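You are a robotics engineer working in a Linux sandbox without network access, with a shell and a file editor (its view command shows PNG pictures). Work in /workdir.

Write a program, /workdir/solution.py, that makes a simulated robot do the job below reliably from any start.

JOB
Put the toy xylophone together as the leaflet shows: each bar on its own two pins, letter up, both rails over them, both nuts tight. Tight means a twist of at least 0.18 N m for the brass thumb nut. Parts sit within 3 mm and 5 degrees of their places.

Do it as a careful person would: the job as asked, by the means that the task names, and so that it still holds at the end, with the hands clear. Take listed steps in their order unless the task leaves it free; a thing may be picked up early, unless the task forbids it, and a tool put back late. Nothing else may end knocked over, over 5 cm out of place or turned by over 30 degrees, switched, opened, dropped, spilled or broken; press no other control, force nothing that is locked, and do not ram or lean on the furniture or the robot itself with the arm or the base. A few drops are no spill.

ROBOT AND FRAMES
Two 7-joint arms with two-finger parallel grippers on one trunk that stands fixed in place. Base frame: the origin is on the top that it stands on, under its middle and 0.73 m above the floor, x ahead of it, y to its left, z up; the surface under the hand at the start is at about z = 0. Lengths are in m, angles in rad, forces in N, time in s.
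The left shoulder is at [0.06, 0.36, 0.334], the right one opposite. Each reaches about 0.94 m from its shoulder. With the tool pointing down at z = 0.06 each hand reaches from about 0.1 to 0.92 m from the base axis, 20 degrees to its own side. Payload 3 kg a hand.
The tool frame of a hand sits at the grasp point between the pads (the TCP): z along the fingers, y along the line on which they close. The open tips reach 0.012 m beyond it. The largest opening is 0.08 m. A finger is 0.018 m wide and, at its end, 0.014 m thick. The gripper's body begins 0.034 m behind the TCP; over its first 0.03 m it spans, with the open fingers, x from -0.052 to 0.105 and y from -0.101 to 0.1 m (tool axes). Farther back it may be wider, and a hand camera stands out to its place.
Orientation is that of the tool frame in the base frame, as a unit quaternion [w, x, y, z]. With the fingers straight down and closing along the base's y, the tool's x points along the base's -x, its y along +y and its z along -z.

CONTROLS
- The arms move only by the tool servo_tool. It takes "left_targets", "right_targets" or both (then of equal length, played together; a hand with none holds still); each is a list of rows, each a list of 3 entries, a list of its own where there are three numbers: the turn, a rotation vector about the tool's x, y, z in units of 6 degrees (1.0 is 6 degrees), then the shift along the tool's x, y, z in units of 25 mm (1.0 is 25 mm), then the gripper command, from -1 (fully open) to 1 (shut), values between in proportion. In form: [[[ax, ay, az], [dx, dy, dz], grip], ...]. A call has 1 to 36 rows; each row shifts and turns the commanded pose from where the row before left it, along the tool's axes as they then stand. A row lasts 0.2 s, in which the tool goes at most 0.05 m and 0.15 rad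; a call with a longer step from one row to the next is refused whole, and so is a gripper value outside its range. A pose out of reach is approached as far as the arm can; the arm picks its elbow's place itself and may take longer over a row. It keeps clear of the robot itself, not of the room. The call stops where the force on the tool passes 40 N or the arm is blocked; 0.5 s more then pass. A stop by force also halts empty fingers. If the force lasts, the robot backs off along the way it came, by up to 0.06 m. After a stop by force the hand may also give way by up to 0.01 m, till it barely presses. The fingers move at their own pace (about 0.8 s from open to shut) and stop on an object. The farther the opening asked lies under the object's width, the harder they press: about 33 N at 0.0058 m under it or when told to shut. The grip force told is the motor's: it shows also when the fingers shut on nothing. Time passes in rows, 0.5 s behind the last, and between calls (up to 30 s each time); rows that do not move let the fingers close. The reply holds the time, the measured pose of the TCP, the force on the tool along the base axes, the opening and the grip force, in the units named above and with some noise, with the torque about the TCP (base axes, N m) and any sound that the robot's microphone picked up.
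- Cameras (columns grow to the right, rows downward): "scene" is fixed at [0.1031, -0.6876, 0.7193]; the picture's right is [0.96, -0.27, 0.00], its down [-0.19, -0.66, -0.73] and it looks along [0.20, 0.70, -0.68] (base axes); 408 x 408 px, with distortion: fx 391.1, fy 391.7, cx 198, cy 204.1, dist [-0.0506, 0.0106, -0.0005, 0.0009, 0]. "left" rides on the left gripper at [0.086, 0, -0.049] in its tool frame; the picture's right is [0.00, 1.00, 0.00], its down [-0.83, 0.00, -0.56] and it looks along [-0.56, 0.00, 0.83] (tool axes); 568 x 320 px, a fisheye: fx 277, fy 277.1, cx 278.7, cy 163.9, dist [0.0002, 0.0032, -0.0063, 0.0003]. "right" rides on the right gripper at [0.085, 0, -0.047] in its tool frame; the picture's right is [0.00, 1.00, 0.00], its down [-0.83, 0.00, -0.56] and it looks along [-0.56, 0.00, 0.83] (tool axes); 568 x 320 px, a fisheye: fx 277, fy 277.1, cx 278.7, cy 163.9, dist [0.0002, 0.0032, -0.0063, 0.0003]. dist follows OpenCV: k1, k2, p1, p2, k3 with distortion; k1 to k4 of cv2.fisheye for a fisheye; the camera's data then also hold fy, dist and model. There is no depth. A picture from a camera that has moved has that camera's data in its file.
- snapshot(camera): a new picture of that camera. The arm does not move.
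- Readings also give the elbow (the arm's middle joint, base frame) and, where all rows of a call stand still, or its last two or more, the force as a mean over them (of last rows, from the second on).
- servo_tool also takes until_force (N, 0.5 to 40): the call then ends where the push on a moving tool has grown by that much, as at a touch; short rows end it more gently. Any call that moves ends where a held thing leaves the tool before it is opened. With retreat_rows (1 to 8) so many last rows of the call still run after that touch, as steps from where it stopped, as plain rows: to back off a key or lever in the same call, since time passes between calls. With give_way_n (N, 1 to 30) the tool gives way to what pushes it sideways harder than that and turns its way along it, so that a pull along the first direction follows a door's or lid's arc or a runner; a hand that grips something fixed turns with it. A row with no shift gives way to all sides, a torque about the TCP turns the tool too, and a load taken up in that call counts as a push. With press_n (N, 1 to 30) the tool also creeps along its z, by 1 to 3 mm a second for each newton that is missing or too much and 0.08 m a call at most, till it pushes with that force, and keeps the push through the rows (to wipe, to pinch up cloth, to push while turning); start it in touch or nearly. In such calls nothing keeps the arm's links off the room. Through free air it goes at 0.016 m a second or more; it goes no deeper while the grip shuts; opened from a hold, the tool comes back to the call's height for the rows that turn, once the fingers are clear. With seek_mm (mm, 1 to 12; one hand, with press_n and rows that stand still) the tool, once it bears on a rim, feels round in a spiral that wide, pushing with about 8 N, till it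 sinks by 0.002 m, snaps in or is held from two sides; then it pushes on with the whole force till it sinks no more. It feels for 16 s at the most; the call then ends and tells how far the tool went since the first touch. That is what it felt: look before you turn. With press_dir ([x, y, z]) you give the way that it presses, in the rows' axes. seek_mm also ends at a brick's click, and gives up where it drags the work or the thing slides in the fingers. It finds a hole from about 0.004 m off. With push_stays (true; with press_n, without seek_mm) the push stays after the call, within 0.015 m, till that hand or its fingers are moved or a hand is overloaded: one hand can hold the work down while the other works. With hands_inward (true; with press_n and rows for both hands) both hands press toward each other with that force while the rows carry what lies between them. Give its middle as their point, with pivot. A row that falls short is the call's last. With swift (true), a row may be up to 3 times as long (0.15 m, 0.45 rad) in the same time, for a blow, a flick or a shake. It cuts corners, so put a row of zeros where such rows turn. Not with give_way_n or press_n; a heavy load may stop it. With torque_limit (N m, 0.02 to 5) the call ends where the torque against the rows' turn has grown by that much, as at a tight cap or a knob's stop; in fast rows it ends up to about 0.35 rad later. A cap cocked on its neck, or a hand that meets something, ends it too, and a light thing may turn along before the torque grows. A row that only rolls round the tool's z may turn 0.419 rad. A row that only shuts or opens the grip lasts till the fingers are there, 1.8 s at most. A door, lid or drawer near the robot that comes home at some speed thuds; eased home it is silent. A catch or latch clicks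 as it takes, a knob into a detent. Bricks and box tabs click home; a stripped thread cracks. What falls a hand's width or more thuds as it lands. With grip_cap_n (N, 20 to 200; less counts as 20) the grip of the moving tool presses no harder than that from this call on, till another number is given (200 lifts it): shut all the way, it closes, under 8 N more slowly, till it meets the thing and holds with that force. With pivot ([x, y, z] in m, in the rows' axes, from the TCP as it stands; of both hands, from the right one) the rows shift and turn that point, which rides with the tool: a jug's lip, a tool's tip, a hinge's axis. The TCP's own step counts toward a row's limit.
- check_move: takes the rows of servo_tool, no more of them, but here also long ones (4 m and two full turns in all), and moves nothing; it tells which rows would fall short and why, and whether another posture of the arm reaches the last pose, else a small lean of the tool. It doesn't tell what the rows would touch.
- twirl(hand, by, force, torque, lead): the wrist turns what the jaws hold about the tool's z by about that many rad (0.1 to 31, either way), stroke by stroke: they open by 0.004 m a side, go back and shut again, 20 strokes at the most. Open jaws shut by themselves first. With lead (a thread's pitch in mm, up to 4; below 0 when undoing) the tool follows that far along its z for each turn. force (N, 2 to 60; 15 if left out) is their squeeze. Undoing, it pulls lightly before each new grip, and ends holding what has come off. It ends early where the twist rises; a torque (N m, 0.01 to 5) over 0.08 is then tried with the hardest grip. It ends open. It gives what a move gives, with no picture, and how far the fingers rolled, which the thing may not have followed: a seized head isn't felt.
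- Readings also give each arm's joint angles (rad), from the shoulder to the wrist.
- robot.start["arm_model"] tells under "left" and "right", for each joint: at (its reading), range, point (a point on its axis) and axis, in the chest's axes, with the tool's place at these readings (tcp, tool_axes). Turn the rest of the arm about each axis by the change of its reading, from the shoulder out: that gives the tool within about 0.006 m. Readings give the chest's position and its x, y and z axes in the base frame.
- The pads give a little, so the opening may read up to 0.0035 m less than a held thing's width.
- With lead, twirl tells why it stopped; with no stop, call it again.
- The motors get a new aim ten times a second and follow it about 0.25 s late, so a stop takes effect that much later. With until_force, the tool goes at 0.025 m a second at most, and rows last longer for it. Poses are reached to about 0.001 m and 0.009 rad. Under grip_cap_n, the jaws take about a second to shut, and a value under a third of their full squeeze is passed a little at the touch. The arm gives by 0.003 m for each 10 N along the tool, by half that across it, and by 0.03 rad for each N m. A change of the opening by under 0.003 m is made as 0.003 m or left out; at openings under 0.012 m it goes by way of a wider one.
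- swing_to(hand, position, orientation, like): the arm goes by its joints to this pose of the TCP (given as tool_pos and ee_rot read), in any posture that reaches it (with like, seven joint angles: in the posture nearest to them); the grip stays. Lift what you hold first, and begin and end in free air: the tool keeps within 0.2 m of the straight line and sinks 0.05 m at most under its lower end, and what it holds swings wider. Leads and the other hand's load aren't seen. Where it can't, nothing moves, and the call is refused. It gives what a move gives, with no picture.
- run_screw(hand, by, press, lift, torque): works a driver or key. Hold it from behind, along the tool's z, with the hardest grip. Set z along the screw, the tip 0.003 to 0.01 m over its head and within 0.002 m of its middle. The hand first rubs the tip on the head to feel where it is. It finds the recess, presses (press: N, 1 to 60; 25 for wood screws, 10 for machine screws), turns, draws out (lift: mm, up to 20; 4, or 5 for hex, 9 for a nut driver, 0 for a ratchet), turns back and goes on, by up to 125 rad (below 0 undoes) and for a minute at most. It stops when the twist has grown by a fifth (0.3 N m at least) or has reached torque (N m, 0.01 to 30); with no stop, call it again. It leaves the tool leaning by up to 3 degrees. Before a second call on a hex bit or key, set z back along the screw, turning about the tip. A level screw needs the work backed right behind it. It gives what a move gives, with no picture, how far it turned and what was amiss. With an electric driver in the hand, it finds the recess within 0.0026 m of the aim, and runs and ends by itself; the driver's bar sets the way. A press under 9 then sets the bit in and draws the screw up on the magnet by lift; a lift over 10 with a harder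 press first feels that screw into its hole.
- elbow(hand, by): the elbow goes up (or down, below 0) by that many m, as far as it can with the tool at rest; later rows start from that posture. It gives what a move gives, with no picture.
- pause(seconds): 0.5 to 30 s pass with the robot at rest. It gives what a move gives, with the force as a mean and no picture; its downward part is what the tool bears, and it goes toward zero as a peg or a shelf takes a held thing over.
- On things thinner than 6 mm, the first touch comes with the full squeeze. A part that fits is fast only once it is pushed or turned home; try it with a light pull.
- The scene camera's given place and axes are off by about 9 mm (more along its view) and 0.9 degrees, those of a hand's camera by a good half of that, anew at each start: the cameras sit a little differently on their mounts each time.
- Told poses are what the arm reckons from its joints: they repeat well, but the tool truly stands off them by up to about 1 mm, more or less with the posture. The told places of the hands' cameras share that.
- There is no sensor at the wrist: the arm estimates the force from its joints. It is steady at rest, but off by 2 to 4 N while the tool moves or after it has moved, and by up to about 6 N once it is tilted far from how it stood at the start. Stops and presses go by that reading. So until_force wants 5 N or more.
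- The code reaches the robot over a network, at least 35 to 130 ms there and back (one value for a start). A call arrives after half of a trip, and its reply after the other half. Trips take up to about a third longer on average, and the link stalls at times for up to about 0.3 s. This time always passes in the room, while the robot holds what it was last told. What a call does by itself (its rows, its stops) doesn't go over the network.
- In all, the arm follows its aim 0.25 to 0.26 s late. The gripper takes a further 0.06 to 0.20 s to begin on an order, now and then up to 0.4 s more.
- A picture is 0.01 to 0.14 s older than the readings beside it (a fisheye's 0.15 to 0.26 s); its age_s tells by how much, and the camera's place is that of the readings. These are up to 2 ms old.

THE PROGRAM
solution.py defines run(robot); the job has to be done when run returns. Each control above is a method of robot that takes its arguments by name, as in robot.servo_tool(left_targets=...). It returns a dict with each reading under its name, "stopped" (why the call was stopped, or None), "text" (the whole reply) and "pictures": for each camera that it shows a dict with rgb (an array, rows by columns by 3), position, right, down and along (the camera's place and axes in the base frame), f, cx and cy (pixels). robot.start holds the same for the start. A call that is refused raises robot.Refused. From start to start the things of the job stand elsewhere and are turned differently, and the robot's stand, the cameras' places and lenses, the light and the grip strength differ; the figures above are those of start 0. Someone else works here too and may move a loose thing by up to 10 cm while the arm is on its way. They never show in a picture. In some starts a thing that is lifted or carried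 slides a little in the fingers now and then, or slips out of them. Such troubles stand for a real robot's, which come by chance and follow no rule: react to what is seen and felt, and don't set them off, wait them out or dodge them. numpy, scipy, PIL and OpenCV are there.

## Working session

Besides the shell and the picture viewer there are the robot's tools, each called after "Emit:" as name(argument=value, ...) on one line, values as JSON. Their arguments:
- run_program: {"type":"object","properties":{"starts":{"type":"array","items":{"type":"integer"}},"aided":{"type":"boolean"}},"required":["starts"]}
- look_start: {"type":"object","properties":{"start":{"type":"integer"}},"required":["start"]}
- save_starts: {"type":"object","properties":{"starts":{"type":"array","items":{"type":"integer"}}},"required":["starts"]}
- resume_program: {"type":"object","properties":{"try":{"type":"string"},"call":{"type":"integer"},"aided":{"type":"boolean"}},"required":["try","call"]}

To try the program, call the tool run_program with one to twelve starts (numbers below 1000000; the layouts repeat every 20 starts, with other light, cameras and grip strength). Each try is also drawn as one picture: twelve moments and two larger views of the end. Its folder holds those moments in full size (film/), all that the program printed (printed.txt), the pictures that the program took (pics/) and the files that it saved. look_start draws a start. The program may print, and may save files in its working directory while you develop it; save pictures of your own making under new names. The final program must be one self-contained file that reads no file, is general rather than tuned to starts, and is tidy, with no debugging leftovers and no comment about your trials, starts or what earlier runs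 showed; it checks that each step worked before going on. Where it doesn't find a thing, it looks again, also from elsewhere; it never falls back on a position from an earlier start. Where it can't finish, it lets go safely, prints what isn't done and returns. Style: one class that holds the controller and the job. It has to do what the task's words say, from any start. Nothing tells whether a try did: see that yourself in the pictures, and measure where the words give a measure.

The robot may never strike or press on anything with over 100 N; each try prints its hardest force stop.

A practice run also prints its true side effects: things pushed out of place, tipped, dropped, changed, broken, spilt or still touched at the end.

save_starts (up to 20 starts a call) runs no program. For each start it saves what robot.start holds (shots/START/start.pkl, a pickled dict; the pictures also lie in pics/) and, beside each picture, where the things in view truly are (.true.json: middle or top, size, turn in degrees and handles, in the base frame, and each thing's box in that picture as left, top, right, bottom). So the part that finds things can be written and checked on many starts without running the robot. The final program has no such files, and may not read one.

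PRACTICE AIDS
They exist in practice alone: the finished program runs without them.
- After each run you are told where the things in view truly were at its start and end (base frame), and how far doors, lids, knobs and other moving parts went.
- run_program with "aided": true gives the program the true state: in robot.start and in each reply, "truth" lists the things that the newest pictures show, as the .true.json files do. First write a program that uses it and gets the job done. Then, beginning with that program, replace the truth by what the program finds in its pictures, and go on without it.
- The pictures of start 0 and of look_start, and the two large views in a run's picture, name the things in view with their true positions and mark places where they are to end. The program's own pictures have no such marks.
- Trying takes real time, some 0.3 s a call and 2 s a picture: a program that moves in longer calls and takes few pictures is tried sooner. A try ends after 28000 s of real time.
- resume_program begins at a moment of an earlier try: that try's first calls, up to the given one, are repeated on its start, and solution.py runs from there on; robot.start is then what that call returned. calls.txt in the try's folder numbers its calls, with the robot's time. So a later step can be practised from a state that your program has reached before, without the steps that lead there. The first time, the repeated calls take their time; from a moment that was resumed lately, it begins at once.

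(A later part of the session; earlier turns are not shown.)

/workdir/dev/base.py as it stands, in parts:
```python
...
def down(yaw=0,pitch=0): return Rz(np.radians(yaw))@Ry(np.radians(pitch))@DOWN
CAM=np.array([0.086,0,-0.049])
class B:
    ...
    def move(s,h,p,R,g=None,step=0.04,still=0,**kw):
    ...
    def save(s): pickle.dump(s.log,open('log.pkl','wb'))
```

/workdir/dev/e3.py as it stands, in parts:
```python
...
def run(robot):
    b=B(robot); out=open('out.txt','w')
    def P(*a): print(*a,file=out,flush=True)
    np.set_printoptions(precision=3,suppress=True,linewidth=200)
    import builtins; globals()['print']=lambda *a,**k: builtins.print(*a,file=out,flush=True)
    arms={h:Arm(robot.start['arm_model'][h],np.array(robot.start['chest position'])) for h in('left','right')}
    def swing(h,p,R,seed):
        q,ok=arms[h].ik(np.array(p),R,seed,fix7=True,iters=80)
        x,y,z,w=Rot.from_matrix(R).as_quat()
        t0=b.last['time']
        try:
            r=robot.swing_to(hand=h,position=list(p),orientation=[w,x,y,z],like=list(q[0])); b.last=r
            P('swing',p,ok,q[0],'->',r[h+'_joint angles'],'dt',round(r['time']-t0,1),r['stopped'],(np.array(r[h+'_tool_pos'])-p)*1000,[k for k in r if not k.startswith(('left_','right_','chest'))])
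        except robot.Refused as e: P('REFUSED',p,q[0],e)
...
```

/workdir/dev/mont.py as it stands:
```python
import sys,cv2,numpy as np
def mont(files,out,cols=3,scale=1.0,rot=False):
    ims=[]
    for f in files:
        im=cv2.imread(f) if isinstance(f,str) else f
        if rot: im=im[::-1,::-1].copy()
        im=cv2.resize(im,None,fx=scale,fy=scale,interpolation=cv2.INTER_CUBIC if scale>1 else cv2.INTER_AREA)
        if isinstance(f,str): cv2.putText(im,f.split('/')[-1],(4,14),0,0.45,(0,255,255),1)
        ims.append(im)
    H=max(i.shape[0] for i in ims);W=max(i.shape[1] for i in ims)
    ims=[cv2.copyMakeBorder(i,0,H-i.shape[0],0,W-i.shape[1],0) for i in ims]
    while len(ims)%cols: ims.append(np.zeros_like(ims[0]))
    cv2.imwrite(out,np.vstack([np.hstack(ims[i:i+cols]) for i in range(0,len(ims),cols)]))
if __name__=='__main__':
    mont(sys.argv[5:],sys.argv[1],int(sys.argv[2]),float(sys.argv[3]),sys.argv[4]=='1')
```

```bash
cd /workdir; cut -c1-330 runs/005_start0/out.txt | grep -v "^right t.*err \[ *-\?0\." ; ls runs/005_start0/pics/*.png | xargs -n1 basename | tr '\n' ' '
```

```text
left t 2.1 goal [0.45 0.4  0.25] err [-0.4 -0.6 -0.1] [-0.23 -0.23 -0.11] F [-2.3, -2.4, 0.2] op 0.08 []
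   q [0.047, -0.363, -0.152, 2.681, -0.068, 0.817, -0.051] []
   q [-0.033, -0.248, 0.115, 2.728, 0.049, 0.661, 0.038] []
   q [0.035, 0.332, 0.108, 2.548, -0.131, 0.269, 0.262] []
   q [0.627, 0.515, -0.407, 2.779, -0.124, -0.545, 0.435] []
   q [-0.126, 0.522, 0.264, 2.133, -0.094, 0.937, 0.204] []
right t 10.7 goal [ 0.48  -0.375  0.07 ] err [-1.   0.1 -0.3] [-0.26  0.06 -0.2 ] F [-0.2, 0.9, -1.7] op 0.08 []
   q [-0.251, 0.281, 0.204, 2.473, -0.119, 0.66, 0.061] []
   q [-0.257, 0.161, 0.215, 2.726, -0.089, 0.518, 0.045] []
   q [-0.281, -0.079, 0.209, 2.852, 0.049, 0.365, -0.122] []
   q [-0.265, 0.173, 0.243, 2.733, 0.906, 0.394, -2.466] []
   q [-0.372, -0.206, 0.501, 2.845, 0.208, 0.487, -0.061] []
swing [0.281, -0.262, 0.12] [ True] [-0.932  0.316  1.561  2.745  2.435 -0.5   -1.8  ] -> [-0.941, 0.347, 1.578, 2.754, 2.384, -0.517, -1.747] dt 3.7 None [ 0.1  0.  -0.1] ['stopped', 'text', 'time', 'pictures']
   q [-0.342, 0.332, 1.026, 2.808, 2.059, -0.323, -1.349] []
stopped stopped in row 2 (right hand): the force on the tool passed its limit at 48 N (the readings are from after the stop); the commanded pose is now the measured one
   q [0.061, 0.293, 0.667, 2.864, 1.817, -0.185, -1.045] []
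   q [-0.932, 0.307, 1.553, 2.744, 2.454, -0.49, -1.826] []
REFUSED [0.23, -0.345, 0.12] [ 1.29  -0.277 -0.957  2.953  2.552 -0.415  0.9  ] it found no way there; nothing moved
   q [0.045, 0.168, 0.211, 2.885, 2.78, -0.099, 0.613] []
   q [-0.646, 0.07, 0.853, 2.892, 2.876, -0.209, 0.463] [('right hand out of reach, approached as far as the arm can', 'row 1 (row 1: joint 5 at its end (1 is at the shoulder); short by 0.006 m and 0.0 rad)')]
REFUSED [0.23, -0.345, 0.12] [-1.22  -0.345  1.021  2.98  -2.417 -0.451 -0.9  ] it found no way there; nothing moved
   q [0.014, 0.15, 0.377, 2.941, 2.457, -0.08, 1.072] []
   q [-0.777, 0.068, 0.991, 2.897, 2.864, -0.215, 0.485] [('right hand out of reach, approached as far as the arm can', "row 1 (row 1: the arm would meet the robot's body; short by 0.004 m and 0.0 rad)")]
swing [0.3, -0.05, 0.15] [ True] [ 1.289 -0.109 -0.394  2.751 -0.089  0.493 -0.7  ] -> [1.255, -0.108, -0.36, 2.752, -0.08, 0.49, -0.709] dt 4.7 None [-0.2 -0.4 -0.2] ['stopped', 'text', 'time', 'stops so far', 'pictures']
   q [1.405, -0.023, -0.115, 2.936, -0.012, 0.227, -0.37] []
   q [1.319, 0.031, -0.176, 2.852, 0.019, 0.267, -0.552] []
   q [1.227, 0.098, -0.206, 2.751, 0.072, 0.291, -0.723] []
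   q [1.227, 0.183, -0.304, 2.621, 0.15, 0.344, -0.892] []
   q [1.119, 0.274, -0.288, 2.475, 0.194, 0.414, -1.014] []
   q [1.37, 0.527, -0.398, 1.965, -0.082, 1.035, -0.627] []
   q [1.531, 0.356, -0.358, 2.22, -0.101, 0.972, -0.435] []
   q [1.628, 0.25, -0.25, 2.361, -0.08, 0.956, -0.243] []
right t 57.2 goal [ 0.16  -0.085  0.12 ] err [ 1.1 -0.6  0.2] [-0.01 -0.21  0.3 ] F [-0.3, 2.6, 1.1] op 0.08 []
   q [1.019, -0.225, 0.469, 3.018, 1.686, 0.162, -1.847] []
   q [0.894, 0.136, 0.417, 2.784, 2.463, 0.117, -2.829] []
   q [0.653, 0.194, 0.394, 2.716, 1.806, 0.14, -2.435] []
   q [0.557, 0.305, 0.23, 2.545, 1.194, 0.218, -2.07] []
   q [1.014, 0.016, -0.162, 2.606, -0.003, 0.511, -0.817] []
   q [1.119, -0.061, -0.033, 2.698, -0.007, 0.513, -2.056] []
   q [1.208, -0.014, 0.093, 2.81, 0.003, 0.344, -1.85] []
000_left.png 000_right.png 000_scene.png 005_right.png 007_right.png 009_right.png 012_right.png 014_right.png 018_right.png 022_right.png 023_scene.png 025_right.png 027_right.png 030_right.png 031_scene.png 034_right.png 037_right.png 039_right.png 043_right.png 045_right.png 047_right.png 049_right.png 052_right.png 054_right.png 056_right.png 058_right.png 061_right.png 065_right.png 067_right.png 069_right.png 073_right.png 075_right.png 
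```

```bash
cd /workdir; P=runs/005_start0/pics; python3 dev/mont.py /tmp/a.png 3 1 0 $P/{005,007,009,012,014,018,022,025,027,030,034,037}_right.png;  python3 dev/mont.py /tmp/b.png 3 1 0 $P/{043,045,049,054,056,058,061,065,067,069,073,075}_right.png
```

```text
(no output)
```

View /tmp/a.png

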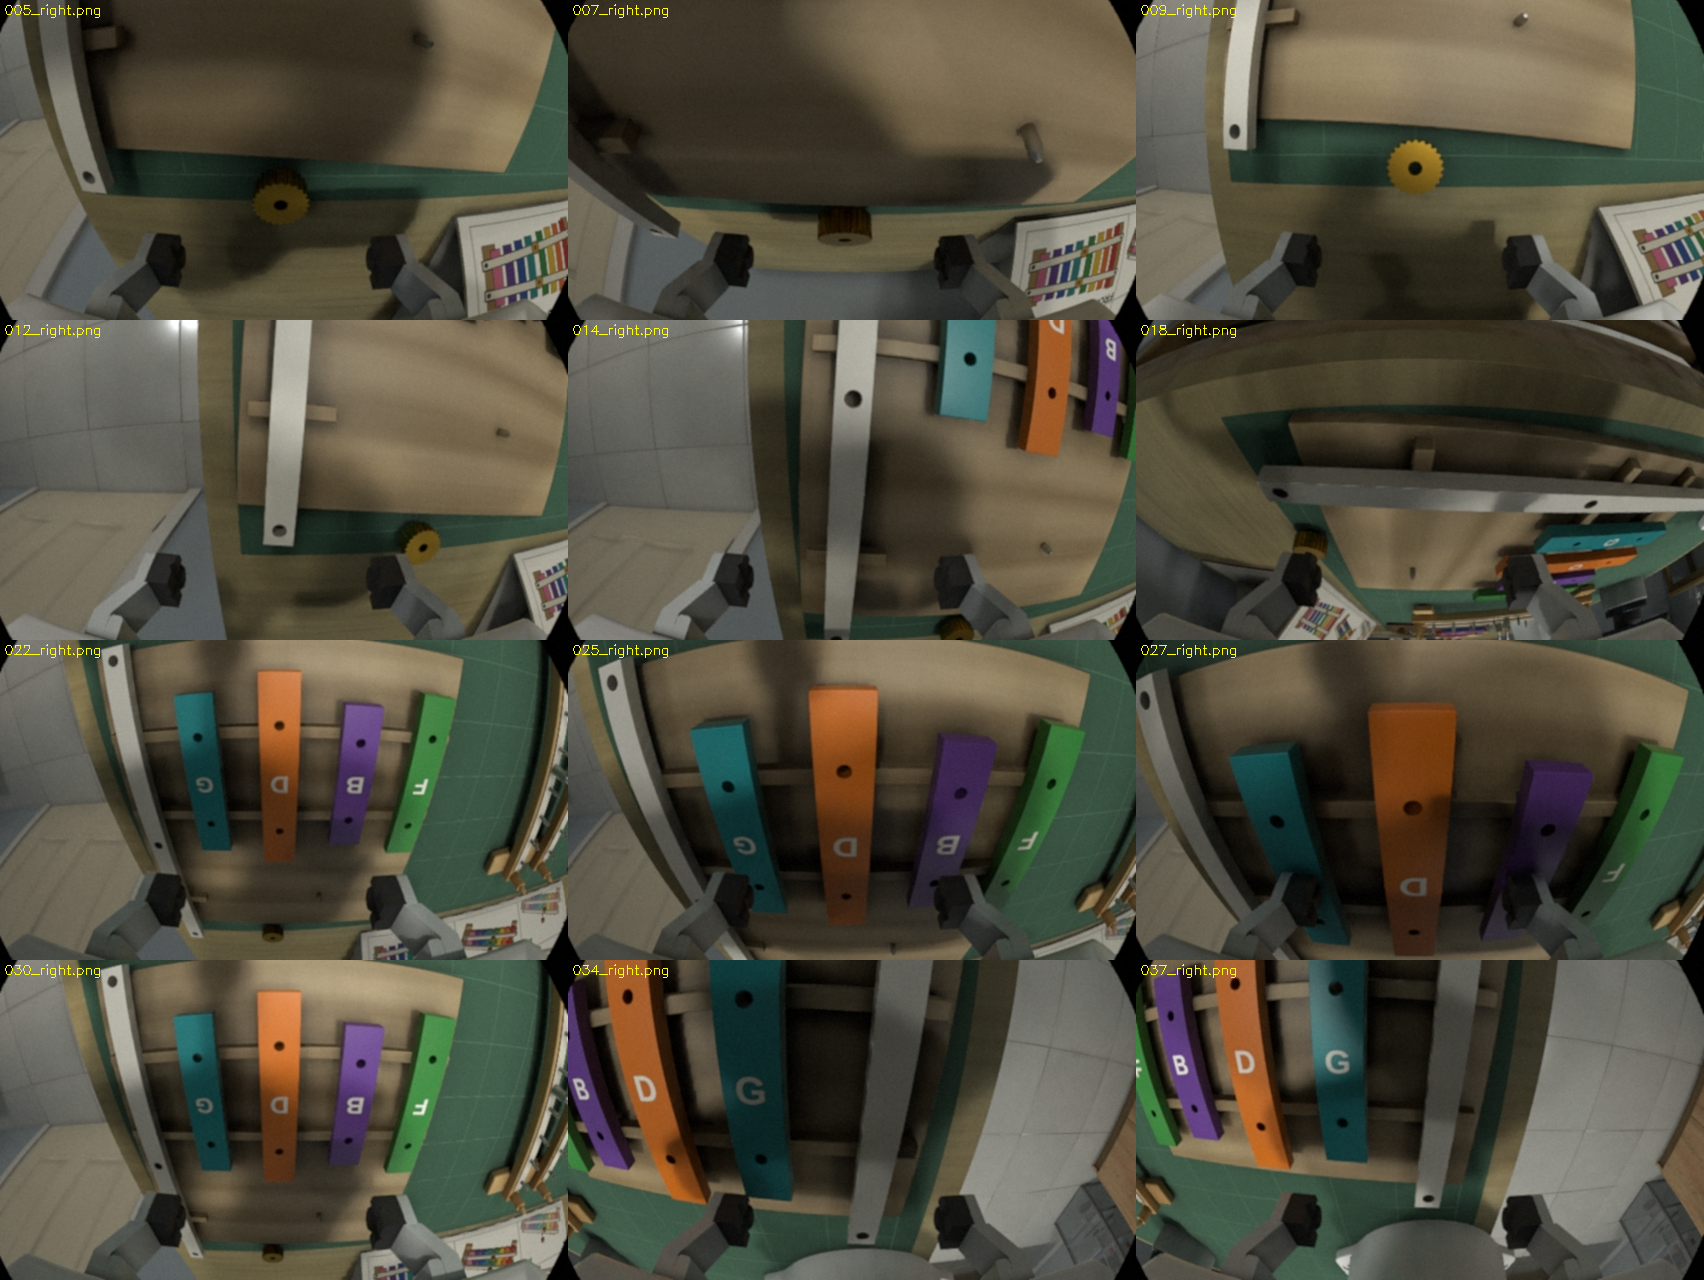

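View /tmp/b.png

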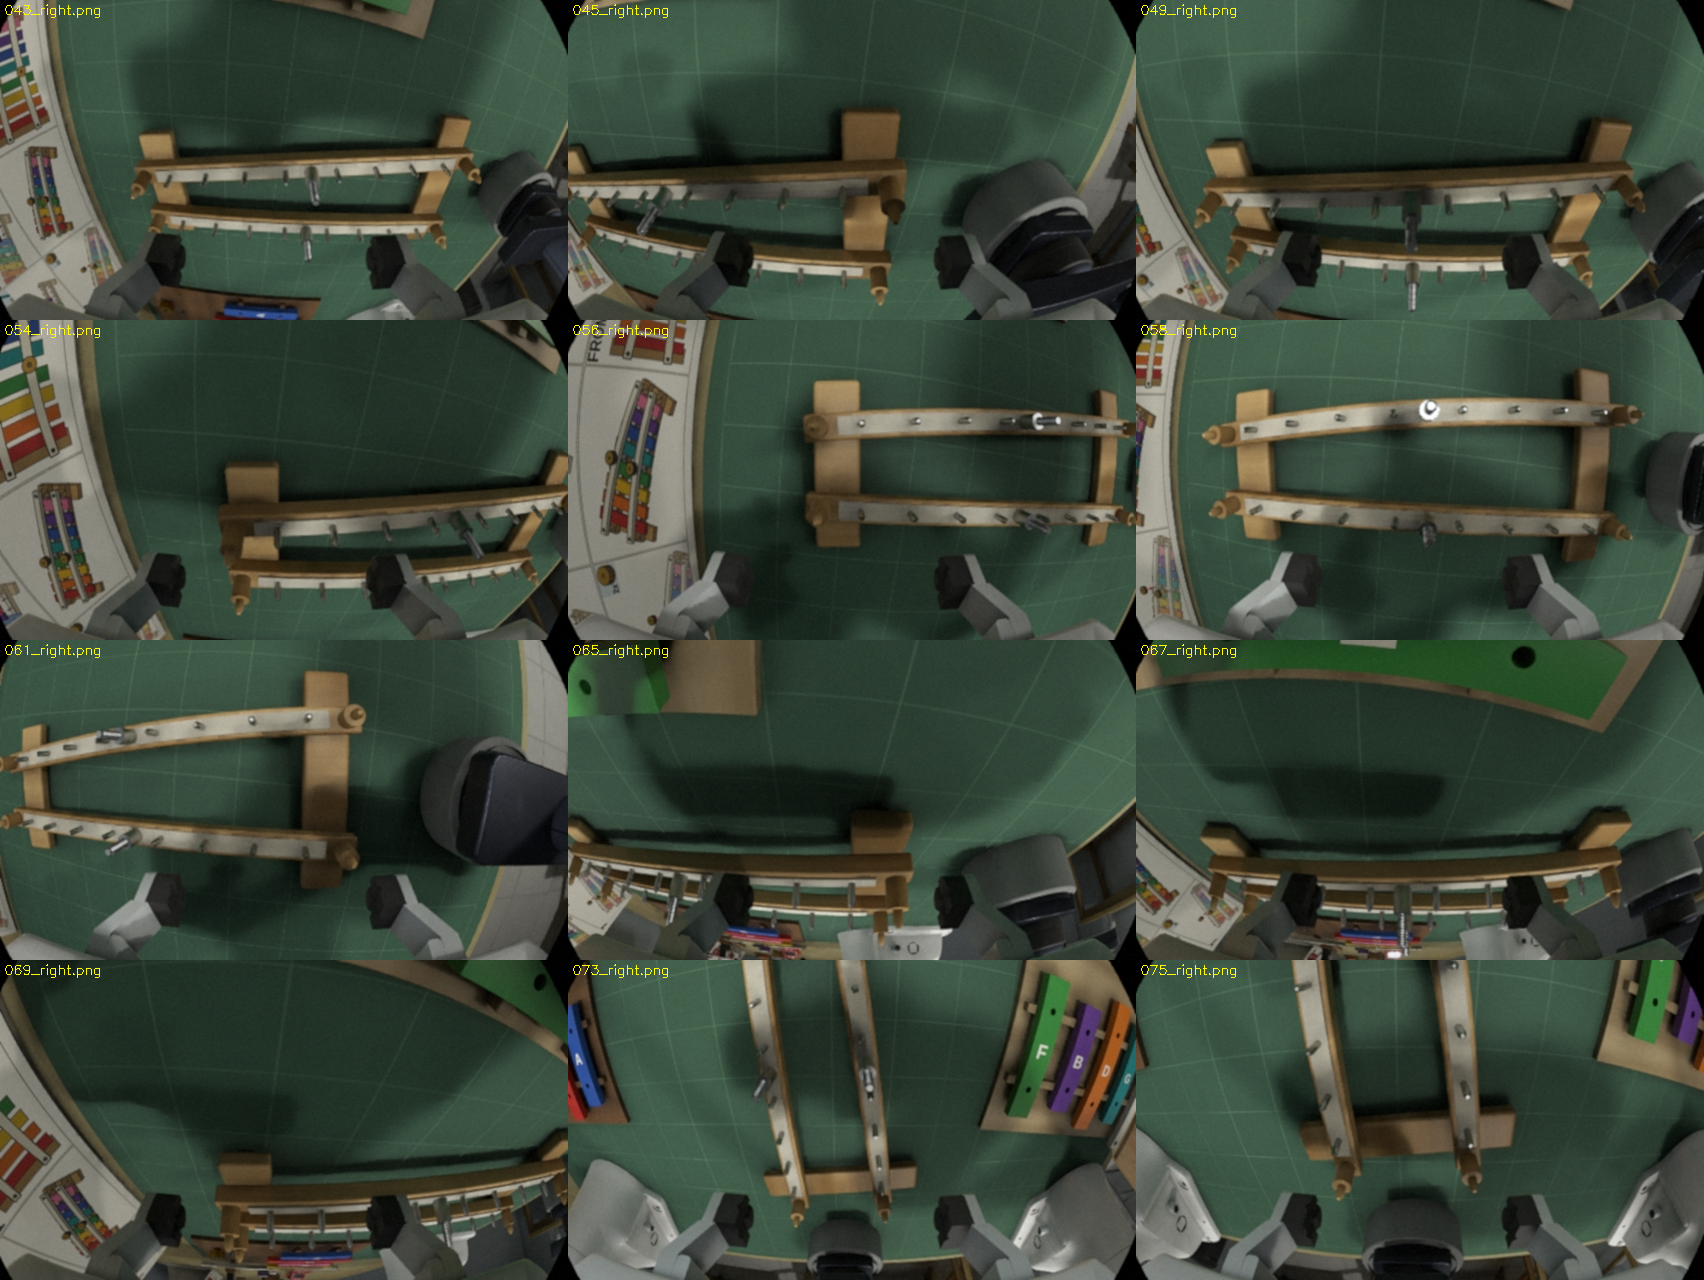

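```bash
cd /workdir; cat > dev/cam.py <<'EOF'
import numpy as np, cv2, pickle
from scipy.spatial.transform import Rotation as Rot
def load(run):
    return [(t,c,r['pictures'][c]) for t,c,r in pickle.load(open(f'/workdir/runs/{run}/log.pkl','rb'))]
def campose(p,cal=None):
    R=np.stack([p['right'],p['down'],p['along']],1); R=Rot.from_matrix(R).as_matrix(); c=np.array(p['position'],float)
    if cal is not None: c=c+R@cal[:3]; R=R@Rot.from_rotvec(cal[3:]).as_matrix()
    return c,R
def proj(p,X,cal=None):
    c,R=campose(p,cal); v=(X-c)@R
    r=np.hypot(v[...,0],v[...,1])+1e-12; th=np.arctan2(r,v[...,2]); k=p['dist']; t2=th*th
    td=th*(1+t2*(k[0]+t2*(k[1]+t2*(k[2]+t2*k[3]))))
    return np.stack([p['cx']+p['f']*td*v[...,0]/r,p['cy']+p['fy']*td*v[...,1]/r],-1)
def ray(p,uv,cal=None):
    c,R=campose(p,cal); uv=np.array(uv,float)
    x=(uv[...,0]-p['cx'])/p['f']; y=(uv[...,1]-p['cy'])/p['fy']; td=np.hypot(x,y)+1e-12; th=td.copy(); k=p['dist']
    for _ in range(6):
        t2=th*th; th=td/(1+t2*(k[0]+t2*(k[1]+t2*(k[2]+t2*k[3]))))
    return c,np.stack([np.sin(th)*x/td,np.sin(th)*y/td,np.cos(th)],-1)@R.T
def rect(p,o,ex,ey,xr,yr,res,cal=None,grid=None):
    xs=np.arange(xr[0],xr[1],res); ys=np.arange(yr[1],yr[0],-res)
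    X=o+xs[None,:,None]*ex+ys[:,None,None]*ey
    uv=proj(p,X,cal).astype(np.float32)
    im=cv2.remap(p['rgb'],uv[...,0],uv[...,1],cv2.INTER_CUBIC)[...,::-1].copy()
    if grid:
        for g in np.arange(np.ceil(xr[0]/grid),xr[1]/grid):
            u=int(round((g*grid-xr[0])/res)); cv2.line(im,(u,0),(u,6),(0,255,255),1); im[::4,min(u,im.shape[1]-1)]=(0,255,255) if g%5==0 else im[::4,min(u,im.shape[1]-1)]
            if g%2==0: cv2.putText(im,str(int(round(g*grid*1000))),(u-10,18),0,0.35,(0,255,255),1)
        for g in np.arange(np.ceil(yr[0]/grid),yr[1]/grid):
            v=int(round((yr[1]-g*grid)/res)); cv2.line(im,(0,v),(6,v),(0,255,255),1)
            cv2.putText(im,str(int(round(g*grid*1000))),(8,v+4),0,0.35,(0,255,255),1)
    return im
EOF
cat > /tmp/t.py <<'EOF'
import sys; sys.path.insert(0,'dev')
from cam import *
L=[p for t,c,p in load('005_start0') if t=='frame']; L2=[p for t,c,p in load('003_start0') if t=='frame']
a=np.radians(6); ex=np.array([np.cos(a),np.sin(a),0]); ey=np.array([-np.sin(a),np.cos(a),0]); ez=np.array([0,0,1.]); o=np.array([0.266,0.02,0])
ims=[rect(L[7],o+ez*0.03,ex,ey,(-0.17,0.17),(-0.085,0.085),0.00022,grid=0.01)]
b=np.radians(6-5.5); e2=np.array([np.cos(b),np.sin(b),0])
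ims.append(rect(L2[7],o+ey*0.039,e2,ez,(-0.17,0.17),(-0.01,0.08),0.00022,grid=0.01))
cv2.imwrite('/tmp/a.png',np.vstack(ims))
EOF
python3 /tmp/t.py
```

```text
Traceback (most recent call last):
  File "/tmp/t.py", line 7, in <module>
    ims.append(rect(L2[7],o+ey*0.039,e2,ez,(-0.17,0.17),(-0.01,0.08),0.00022,grid=0.01))
                    ~~^^^
IndexError: list index out of range
```

View /tmp/a.png

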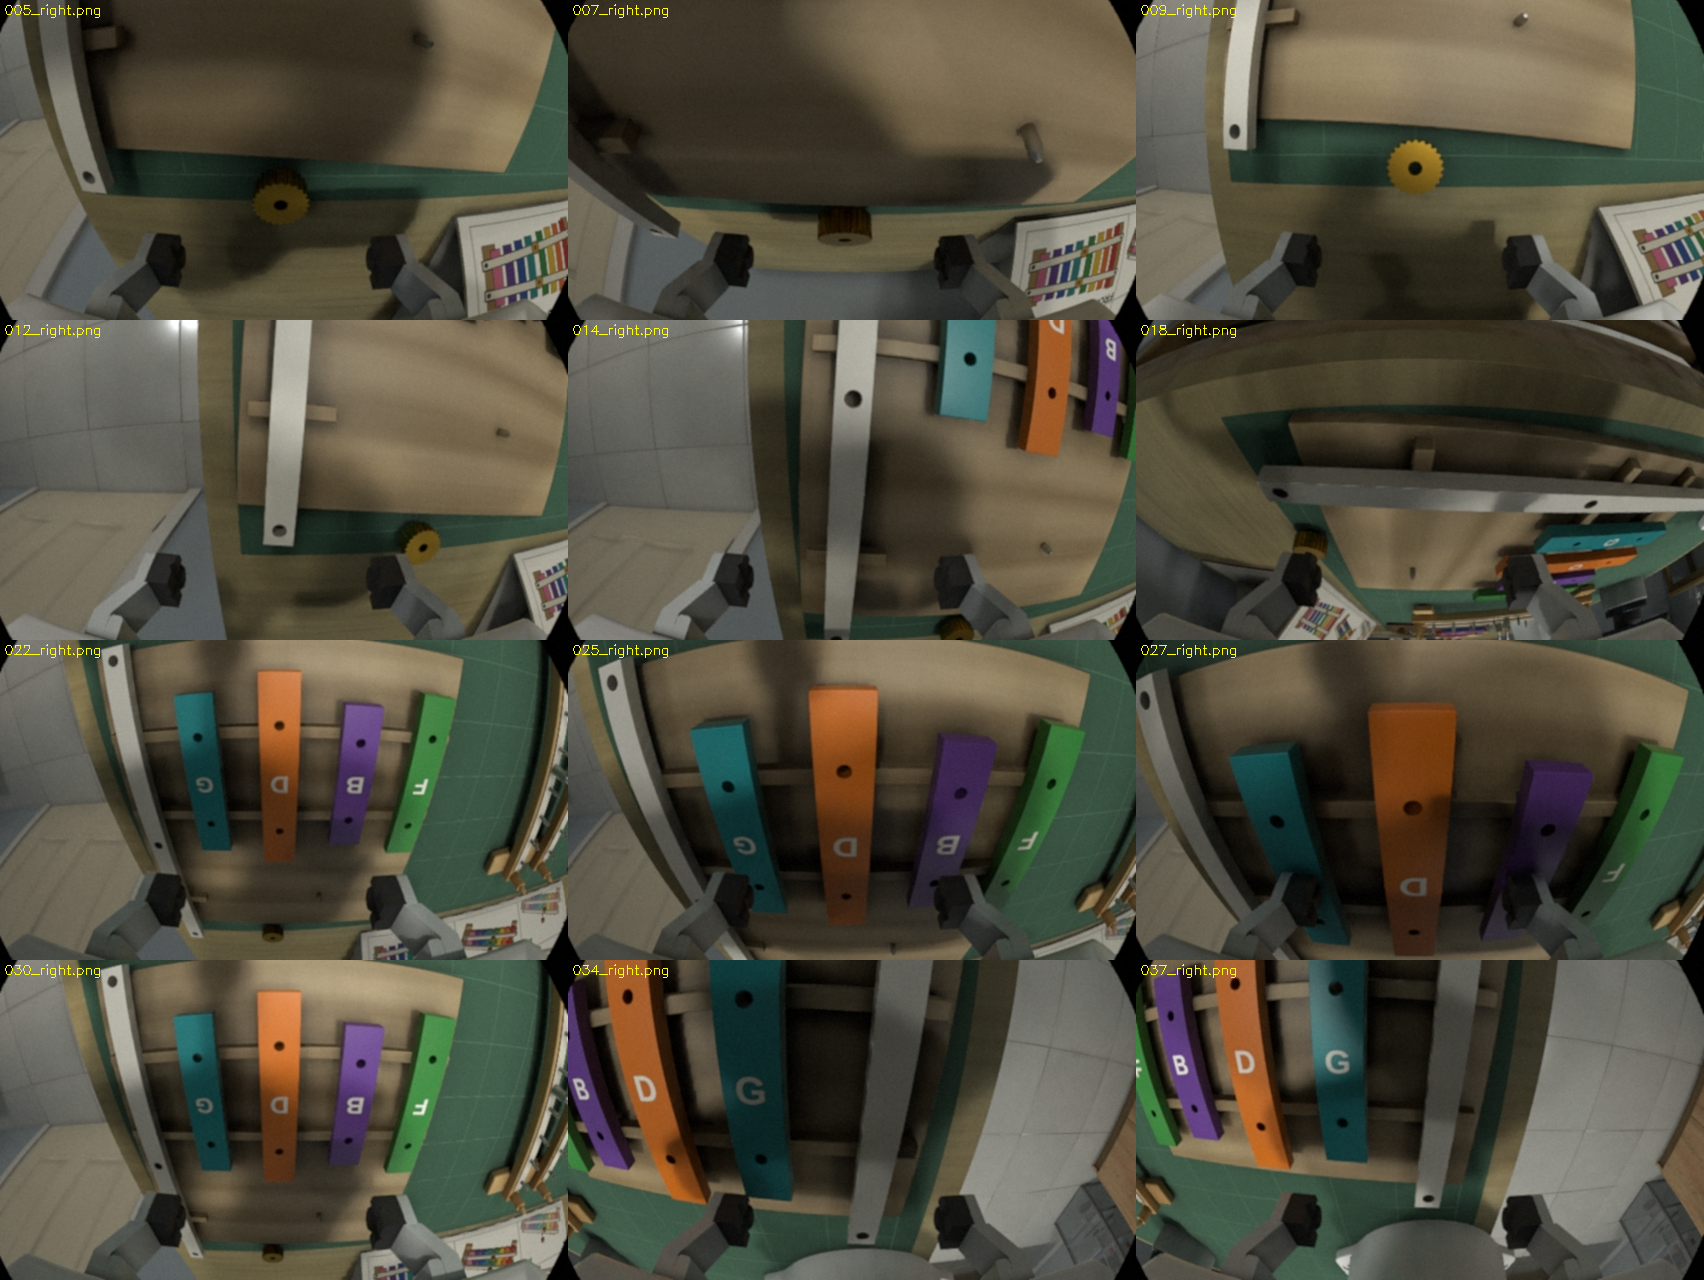

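```bash
cd /workdir; sed -i 's/L2\[7\]/L2[6]/' /tmp/t.py; python3 /tmp/t.py && echo ok
```

```text
ok
```

View /tmp/a.png

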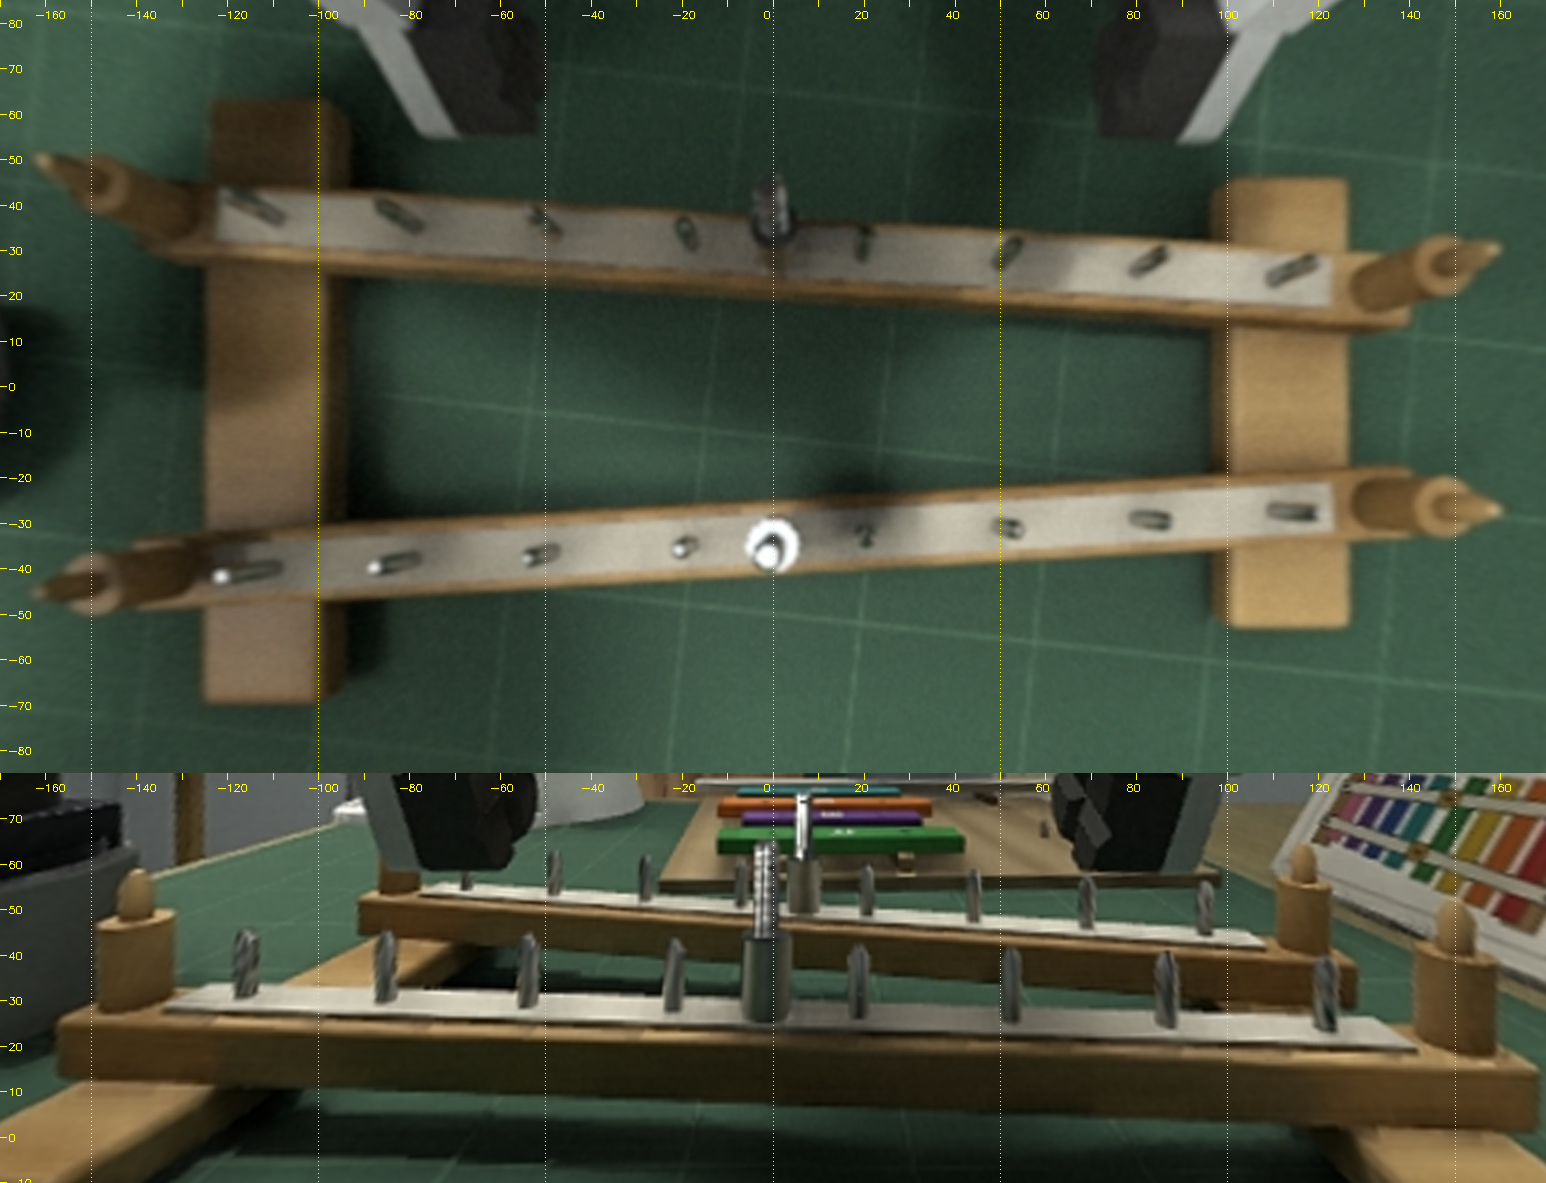

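```bash
cd /workdir; cat > dev/e4.py <<'EOF'
def run(robot):
    b=B(robot); out=open('out.txt','w')
    import builtins; globals()['print']=lambda *a,**k: builtins.print(*a,file=out,flush=True)
    def mv(h,p,R,**k):
        r=b.move(h,p,R,still=1,**k); print('   q',r[h+'_joint angles'],[ (k,v) for k,v in r.items() if 'reach' in k])
    def snap(h,tag):
        r=b.snap(h,tag); r['state']={k:v for k,v in b.last.items() if k.startswith(h)}
    def view(h,at,yaw,pitch,dist,tag):
        R=down(yaw,pitch); al=R@np.array([-0.562,0,0.827])
        # aim a little above the picture's middle
        al=R@np.array([-np.sin(0.5),0,np.cos(0.5)])
        mv(h,np.array(at)-al*dist-R@CAM,R); snap(h,tag)
    b.log.append(('truth','scene',robot.start))
    F=[t for t in robot.start['truth'] if t['name']=='xylophone frame']
    F=F[0]['centre'] if F else [0.3,0,0.035]
    mv('left',[0.42,0.25,0.32],down())
    mv('right',[0.42,-0.3,0.3],down())
    for h,sg in(('left',1),('right',-1)):
        mv(h,[0.40,sg*0.28,0.24],down(0,22)); snap(h,'survey')
        for yaw in (0,-sg*80,-sg*160):
            view(h,F,yaw,18,0.21,'cal')
        mv(h,[0.38,sg*0.15,0.22],down(-sg*80,0))
        mv(h,[0.42,sg*0.32,0.2],down(0,0)); snap(h,'board')
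        mv(h,[0.42,sg*0.38,0.26],down(0,0))
    b.save()
EOF
cat dev/base.py dev/e4.py > solution.py
```

```text
(no output)
```

Emit:
run_program(starts=[1,5,6,7,11,15], aided=true)

```text
start 1: the program ran to its end; ended at 37 s after 26 calls; force stops 0; side effects: none; picture: runs/006_start1/film.png
truly, at the start (base frame, m): xylophone frame middle [0.264, 0.009, 0.035], turned -88.0 degrees; blue tone bar middle [0.242, 0.225, 0.021], turned -90.0 degrees; red tone bar middle [0.242, 0.275, 0.021], turned -90.0 degrees; pink tone bar middle [0.242, 0.325, 0.021], turned -90.0 degrees; yellow tone bar middle [0.242, 0.375, 0.021], turned -90.0 degrees; keeper rail middle [0.3, 0.425, 0.021], turned 0.0 degrees; green tone bar middle [0.229, -0.195, 0.021], turned -89.0 degrees; purple tone bar middle [0.23, -0.245, 0.021], turned -89.0 degrees; orange tone bar middle [0.231, -0.295, 0.021], turned -89.0 degrees; teal tone bar middle [0.232, -0.345, 0.021], turned -89.0 degrees; keeper rail middle [0.291, -0.393, 0.021], turned 1.0 degrees; brass thumb nut middle [0.405, 0.32, 0.017], turned 151.0 degrees; brass thumb nut middle [0.348, -0.301, 0.017], turned 15.0 degrees; xylophone leaflet middle [0.573, -0.001, 0.133], turned -91.0 degrees; pale parts board middle [0.284, -0.294, 0.01], turned -89.0 degrees
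truly, at the end (base frame, m): xylophone frame middle [0.264, 0.009, 0.035], turned -88.0 degrees; blue tone bar middle [0.242, 0.225, 0.021], turned -90.0 degrees; red tone bar middle [0.242, 0.275, 0.021], turned -90.0 degrees; pink tone bar middle [0.242, 0.325, 0.021], turned -90.0 degrees; yellow tone bar middle [0.242, 0.375, 0.021], turned -90.0 degrees; keeper rail middle [0.3, 0.425, 0.021], turned 0.0 degrees; green tone bar middle [0.229, -0.195, 0.021], turned -89.0 degrees; purple tone bar middle [0.23, -0.245, 0.021], turned -89.0 degrees; orange tone bar middle [0.231, -0.295, 0.021], turned -89.0 degrees; teal tone bar middle [0.232, -0.345, 0.021], turned -89.0 degrees; keeper rail middle [0.291, -0.393, 0.021], turned 1.0 degrees; brass thumb nut middle [0.405, 0.32, 0.017], turned 151.0 degrees; brass thumb nut middle [0.348, -0.301, 0.017], turned 15.0 degrees; dark parts board middle [0.295, 0.325, 0.01], turned -90.0 degrees; buggy wing middle [0.4, 0.6, 0.043], turned -90.0 degrees; pale parts board middle [0.284, -0.294, 0.01], turned -89.0 degrees

start 5: the program ran to its end; ended at 37 s after 26 calls; force stops 0; side effects: none; picture: runs/006_start5/film.png
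truly, at the start (base frame, m): xylophone frame middle [0.296, 0.012, 0.035], turned -94.0 degrees; blue tone bar middle [0.292, 0.225, 0.021], turned -90.0 degrees; red tone bar middle [0.292, 0.275, 0.021], turned -90.0 degrees; pink tone bar middle [0.292, 0.325, 0.021], turned -90.0 degrees; yellow tone bar middle [0.292, 0.375, 0.021], turned -90.0 degrees; keeper rail middle [0.35, 0.425, 0.021], turned 0.0 degrees; green tone bar middle [0.293, -0.204, 0.021], turned -90.0 degrees; purple tone bar middle [0.293, -0.254, 0.021], turned -90.0 degrees; orange tone bar middle [0.293, -0.304, 0.021], turned -90.0 degrees; teal tone bar middle [0.293, -0.354, 0.021], turned -90.0 degrees; keeper rail middle [0.35, -0.404, 0.021], turned 0.0 degrees; brass thumb nut middle [0.5, 0.326, 0.011], turned 80.0 degrees; brass thumb nut middle [0.409, -0.346, 0.017], turned -140.0 degrees; xylophone leaflet middle [0.602, 0.01, 0.133], turned -90.0 degrees; pale parts board middle [0.345, -0.304, 0.01], turned -90.0 degrees; window handle middle [0.779, 0.107, 0.644], turned to 0.0 degrees (shut 0.0, open 90.0)
truly, at the end (base frame, m): xylophone frame middle [0.296, 0.012, 0.035], turned -94.0 degrees; blue tone bar middle [0.292, 0.225, 0.021], turned -90.0 degrees; red tone bar middle [0.292, 0.275, 0.021], turned -90.0 degrees; pink tone bar middle [0.292, 0.325, 0.021], turned -90.0 degrees; yellow tone bar middle [0.292, 0.375, 0.021], turned -90.0 degrees; keeper rail middle [0.35, 0.425, 0.021], turned 0.0 degrees; green tone bar middle [0.293, -0.204, 0.021], turned -90.0 degrees; purple tone bar middle [0.293, -0.254, 0.021], turned -90.0 degrees; orange tone bar middle [0.293, -0.304, 0.021], turned -90.0 degrees; teal tone bar middle [0.293, -0.354, 0.021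], turned -90.0 degrees; keeper rail middle [0.35, -0.404, 0.021], turned 0.0 degrees; brass thumb nut middle [0.5, 0.326, 0.011], turned 80.0 degrees; brass thumb nut middle [0.409, -0.346, 0.017], turned -140.0 degrees; dark parts board middle [0.345, 0.325, 0.01], turned -90.0 degrees; pale parts board middle [0.345, -0.304, 0.01], turned -90.0 degrees; buggy wing middle [0.45, 0.6, 0.043], turned -90.0 degrees
truly, parts that move: window handle turns from 0 (shut) to 90 (open) degrees: 0 at the start, 0 to 0 on the way, 0 at the end

start 6: the program ran to its end; ended at 37 s after 26 calls; force stops 0; side effects: none; picture: runs/006_start6/film.png
truly, at the start (base frame, m): xylophone frame middle [0.356, 0.013, 0.035], turned 100.0 degrees; blue tone bar middle [0.292, 0.225, 0.021], turned -90.0 degrees; red tone bar middle [0.292, 0.275, 0.021], turned -90.0 degrees; pink tone bar middle [0.292, 0.325, 0.021], turned -90.0 degrees; yellow tone bar middle [0.292, 0.375, 0.021], turned -90.0 degrees; keeper rail middle [0.35, 0.425, 0.021], turned 0.0 degrees; green tone bar middle [0.277, -0.206, 0.021], turned -91.0 degrees; purple tone bar middle [0.276, -0.256, 0.021], turned -91.0 degrees; orange tone bar middle [0.276, -0.306, 0.021], turned -91.0 degrees; teal tone bar middle [0.275, -0.356, 0.021], turned -91.0 degrees; keeper rail middle [0.332, -0.407, 0.021], turned -1.0 degrees; brass thumb nut middle [0.5, 0.259, 0.011], turned -23.0 degrees; brass thumb nut middle [0.464, -0.287, 0.017], turned -32.0 degrees; xylophone leaflet middle [0.604, 0.015, 0.133], turned -90.0 degrees; pale parts board middle [0.328, -0.307, 0.01], turned -91.0 degrees; dark parts board middle [0.345, 0.325, 0.01], turned -90.0 degrees
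truly, at the end (base frame, m): xylophone frame middle [0.356, 0.013, 0.035], turned 100.0 degrees; blue tone bar middle [0.292, 0.225, 0.021], turned -90.0 degrees; red tone bar middle [0.292, 0.275, 0.021], turned -90.0 degrees; pink tone bar middle [0.292, 0.325, 0.021], turned -90.0 degrees; yellow tone bar middle [0.292, 0.375, 0.021], turned -90.0 degrees; keeper rail middle [0.35, 0.425, 0.021], turned 0.0 degrees; green tone bar middle [0.277, -0.206, 0.021], turned -91.0 degrees; purple tone bar middle [0.276, -0.256, 0.021], turned -91.0 degrees; orange tone bar middle [0.276, -0.306, 0.021], turned -91.0 degrees; teal tone bar middle [0.275, -0.356, 0.021], turned -91.0 degrees; keeper rail middle [0.332, -0.407, 0.021], turned -1.0 degrees; brass thumb nut middle [0.5, 0.259, 0.011], turned -23.0 degrees; brass thumb nut middle [0.464, -0.287, 0.017], turned -32.0 degrees; dark parts board middle [0.345, 0.325, 0.01], turned -90.0 degrees; pale parts board middle [0.328, -0.307, 0.01], turned -91.0 degrees; buggy wing middle [0.45, 0.6, 0.043], turned -90.0 degrees

start 7: the program ran to its end; ended at 39 s after 26 calls; force stops 0; side effects: none; picture: runs/006_start7/film.png
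truly, at the start (base frame, m): xylophone frame middle [0.273, 0.063, 0.035], turned -85.0 degrees; blue tone bar middle [0.292, 0.275, 0.021], turned -90.0 degrees; red tone bar middle [0.292, 0.325, 0.021], turned -90.0 degrees; pink tone bar middle [0.292, 0.375, 0.021], turned -90.0 degrees; yellow tone bar middle [0.292, 0.425, 0.021], turned -90.0 degrees; keeper rail middle [0.35, 0.475, 0.021], turned 0.0 degrees; green tone bar middle [0.277, -0.17, 0.021], turned -87.0 degrees; purple tone bar middle [0.279, -0.22, 0.021], turned -87.0 degrees; orange tone bar middle [0.282, -0.27, 0.021], turned -87.0 degrees; teal tone bar middle [0.285, -0.32, 0.021], turned -87.0 degrees; keeper rail middle [0.345, -0.366, 0.021], turned 3.0 degrees; brass thumb nut middle [0.507, 0.328, 0.013], turned 95.0 degrees; brass thumb nut middle [0.408, -0.321, 0.017], turned 78.0 degrees; xylophone leaflet middle [0.614, 0.052, 0.133], turned -89.0 degrees
truly, at the end (base frame, m): xylophone frame middle [0.273, 0.063, 0.035], turned -85.0 degrees; blue tone bar middle [0.292, 0.275, 0.021], turned -90.0 degrees; red tone bar middle [0.292, 0.325, 0.021], turned -90.0 degrees; pink tone bar middle [0.292, 0.375, 0.021], turned -90.0 degrees; yellow tone bar middle [0.292, 0.425, 0.021], turned -90.0 degrees; keeper rail middle [0.35, 0.475, 0.021], turned 0.0 degrees; green tone bar middle [0.277, -0.17, 0.021], turned -87.0 degrees; purple tone bar middle [0.279, -0.22, 0.021], turned -87.0 degrees; orange tone bar middle [0.282, -0.27, 0.021], turned -87.0 degrees; teal tone bar middle [0.285, -0.32, 0.021], turned -87.0 degrees; keeper rail middle [0.345, -0.366, 0.021], turned 3.0 degrees; brass thumb nut middle [0.507, 0.328, 0.013], turned 95.0 degrees; brass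 thumb nut middle [0.408, -0.321, 0.017], turned 78.0 degrees; dark parts board middle [0.345, 0.375, 0.01], turned -90.0 degrees; pale parts board middle [0.335, -0.267, 0.01], turned -87.0 degrees; buggy wing middle [0.45, 0.65, 0.043], turned -90.0 degrees

start 11: the program ran to its end; ended at 39 s after 26 calls; force stops 0; side effects: none; picture: runs/006_start11/film.png
truly, at the start (base frame, m): xylophone frame middle [0.224, -0.041, 0.035], turned 180.0 degrees; blue tone bar middle [0.293, 0.225, 0.021], turned -90.0 degrees; red tone bar middle [0.293, 0.275, 0.021], turned -90.0 degrees; pink tone bar middle [0.293, 0.325, 0.021], turned -90.0 degrees; yellow tone bar middle [0.293, 0.375, 0.021], turned -90.0 degrees; keeper rail middle [0.35, 0.425, 0.021], turned 0.0 degrees; green tone bar middle [0.287, -0.19, 0.021], turned -93.0 degrees; purple tone bar middle [0.285, -0.239, 0.021], turned -93.0 degrees; orange tone bar middle [0.282, -0.289, 0.021], turned -93.0 degrees; teal tone bar middle [0.279, -0.339, 0.021], turned -93.0 degrees; keeper rail middle [0.334, -0.392, 0.021], turned -3.0 degrees; brass thumb nut middle [0.468, 0.261, 0.017], turned -152.0 degrees; brass thumb nut middle [0.423, -0.195, 0.017], turned 121.0 degrees; xylophone leaflet middle [0.608, 0.008, 0.133], turned -91.0 degrees; pale parts board middle [0.334, -0.292, 0.01], turned -93.0 degrees; window sash middle [0.852, -0.043, 0.685], turned to 0.0 degrees (shut 0.0, open 80.0)
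truly, at the end (base frame, m): xylophone frame middle [0.224, -0.041, 0.035], turned 180.0 degrees; blue tone bar middle [0.293, 0.225, 0.021], turned -90.0 degrees; red tone bar middle [0.293, 0.275, 0.021], turned -90.0 degrees; pink tone bar middle [0.293, 0.325, 0.021], turned -90.0 degrees; yellow tone bar middle [0.293, 0.375, 0.021], turned -90.0 degrees; keeper rail middle [0.35, 0.425, 0.021], turned 0.0 degrees; green tone bar middle [0.287, -0.19, 0.021], turned -93.0 degrees; purple tone bar middle [0.285, -0.239, 0.021], turned -93.0 degrees; orange tone bar middle [0.282, -0.289, 0.021], turned -93.0 degrees; teal tone bar middle [0.279, -0.339, 0.021], turned -93.0 degrees; keeper rail middle [0.334, -0.392, 0.021], turned -3.0 degrees; brass thumb nut middle [0.468, 0.261, 0.017], turned -152.0 degrees; brass thumb nut middle [0.423, -0.195, 0.017], turned 121.0 degrees; dark parts board middle [0.345, 0.325, 0.01], turned -90.0 degrees; pale parts board middle [0.334, -0.292, 0.01], turned -93.0 degrees; buggy wing middle [0.45, 0.6, 0.043], turned -90.0 degrees
truly, parts that move: window sash turns from 0 (shut) to 80 (open) degrees: 0 at the start, 0 to 0 on the way, 0 at the end

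start 15: the program ran to its end; ended at 37 s after 26 calls; force stops 0; side effects: none; picture: runs/006_start15/film.png
truly, at the start (base frame, m): xylophone frame middle [0.325, 0.026, 0.035], turned 8.0 degrees; blue tone bar middle [0.293, 0.225, 0.021], turned -90.0 degrees; red tone bar middle [0.292, 0.275, 0.021], turned -90.0 degrees; pink tone bar middle [0.292, 0.325, 0.021], turned -90.0 degrees; yellow tone bar middle [0.292, 0.375, 0.021], turned -90.0 degrees; keeper rail middle [0.35, 0.425, 0.021], turned 0.0 degrees; green tone bar middle [0.282, -0.204, 0.021], turned -89.0 degrees; purple tone bar middle [0.283, -0.254, 0.021], turned -89.0 degrees; orange tone bar middle [0.284, -0.304, 0.021], turned -89.0 degrees; teal tone bar middle [0.284, -0.354, 0.021], turned -89.0 degrees; keeper rail middle [0.342, -0.403, 0.021], turned 1.0 degrees; brass thumb nut middle [0.474, 0.182, 0.013], turned -4.0 degrees; brass thumb nut middle [0.405, -0.188, 0.017], turned -100.0 degrees; xylophone leaflet middle [0.611, 0.034, 0.133], turned -89.0 degrees; pale parts board middle [0.336, -0.303, 0.01], turned -89.0 degrees
truly, at the end (base frame, m): xylophone frame middle [0.325, 0.026, 0.035], turned 8.0 degrees; blue tone bar middle [0.293, 0.225, 0.021], turned -90.0 degrees; red tone bar middle [0.292, 0.275, 0.021], turned -90.0 degrees; pink tone bar middle [0.292, 0.325, 0.021], turned -90.0 degrees; yellow tone bar middle [0.292, 0.375, 0.021], turned -90.0 degrees; keeper rail middle [0.35, 0.425, 0.021], turned 0.0 degrees; green tone bar middle [0.282, -0.204, 0.021], turned -89.0 degrees; purple tone bar middle [0.283, -0.254, 0.021], turned -89.0 degrees; orange tone bar middle [0.284, -0.304, 0.021], turned -89.0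 degrees; teal tone bar middle [0.284, -0.354, 0.021], turned -89.0 degrees; keeper rail middle [0.342, -0.403, 0.021], turned 1.0 degrees; brass thumb nut middle [0.474, 0.182, 0.013], turned -4.0 degrees; brass thumb nut middle [0.405, -0.188, 0.017], turned -100.0 degrees; dark parts board middle [0.345, 0.325, 0.01], turned -90.0 degrees; pale parts board middle [0.336, -0.303, 0.01], turned -89.0 degrees; buggy wing middle [0.45, 0.6, 0.043], turned -90.0 degrees
```

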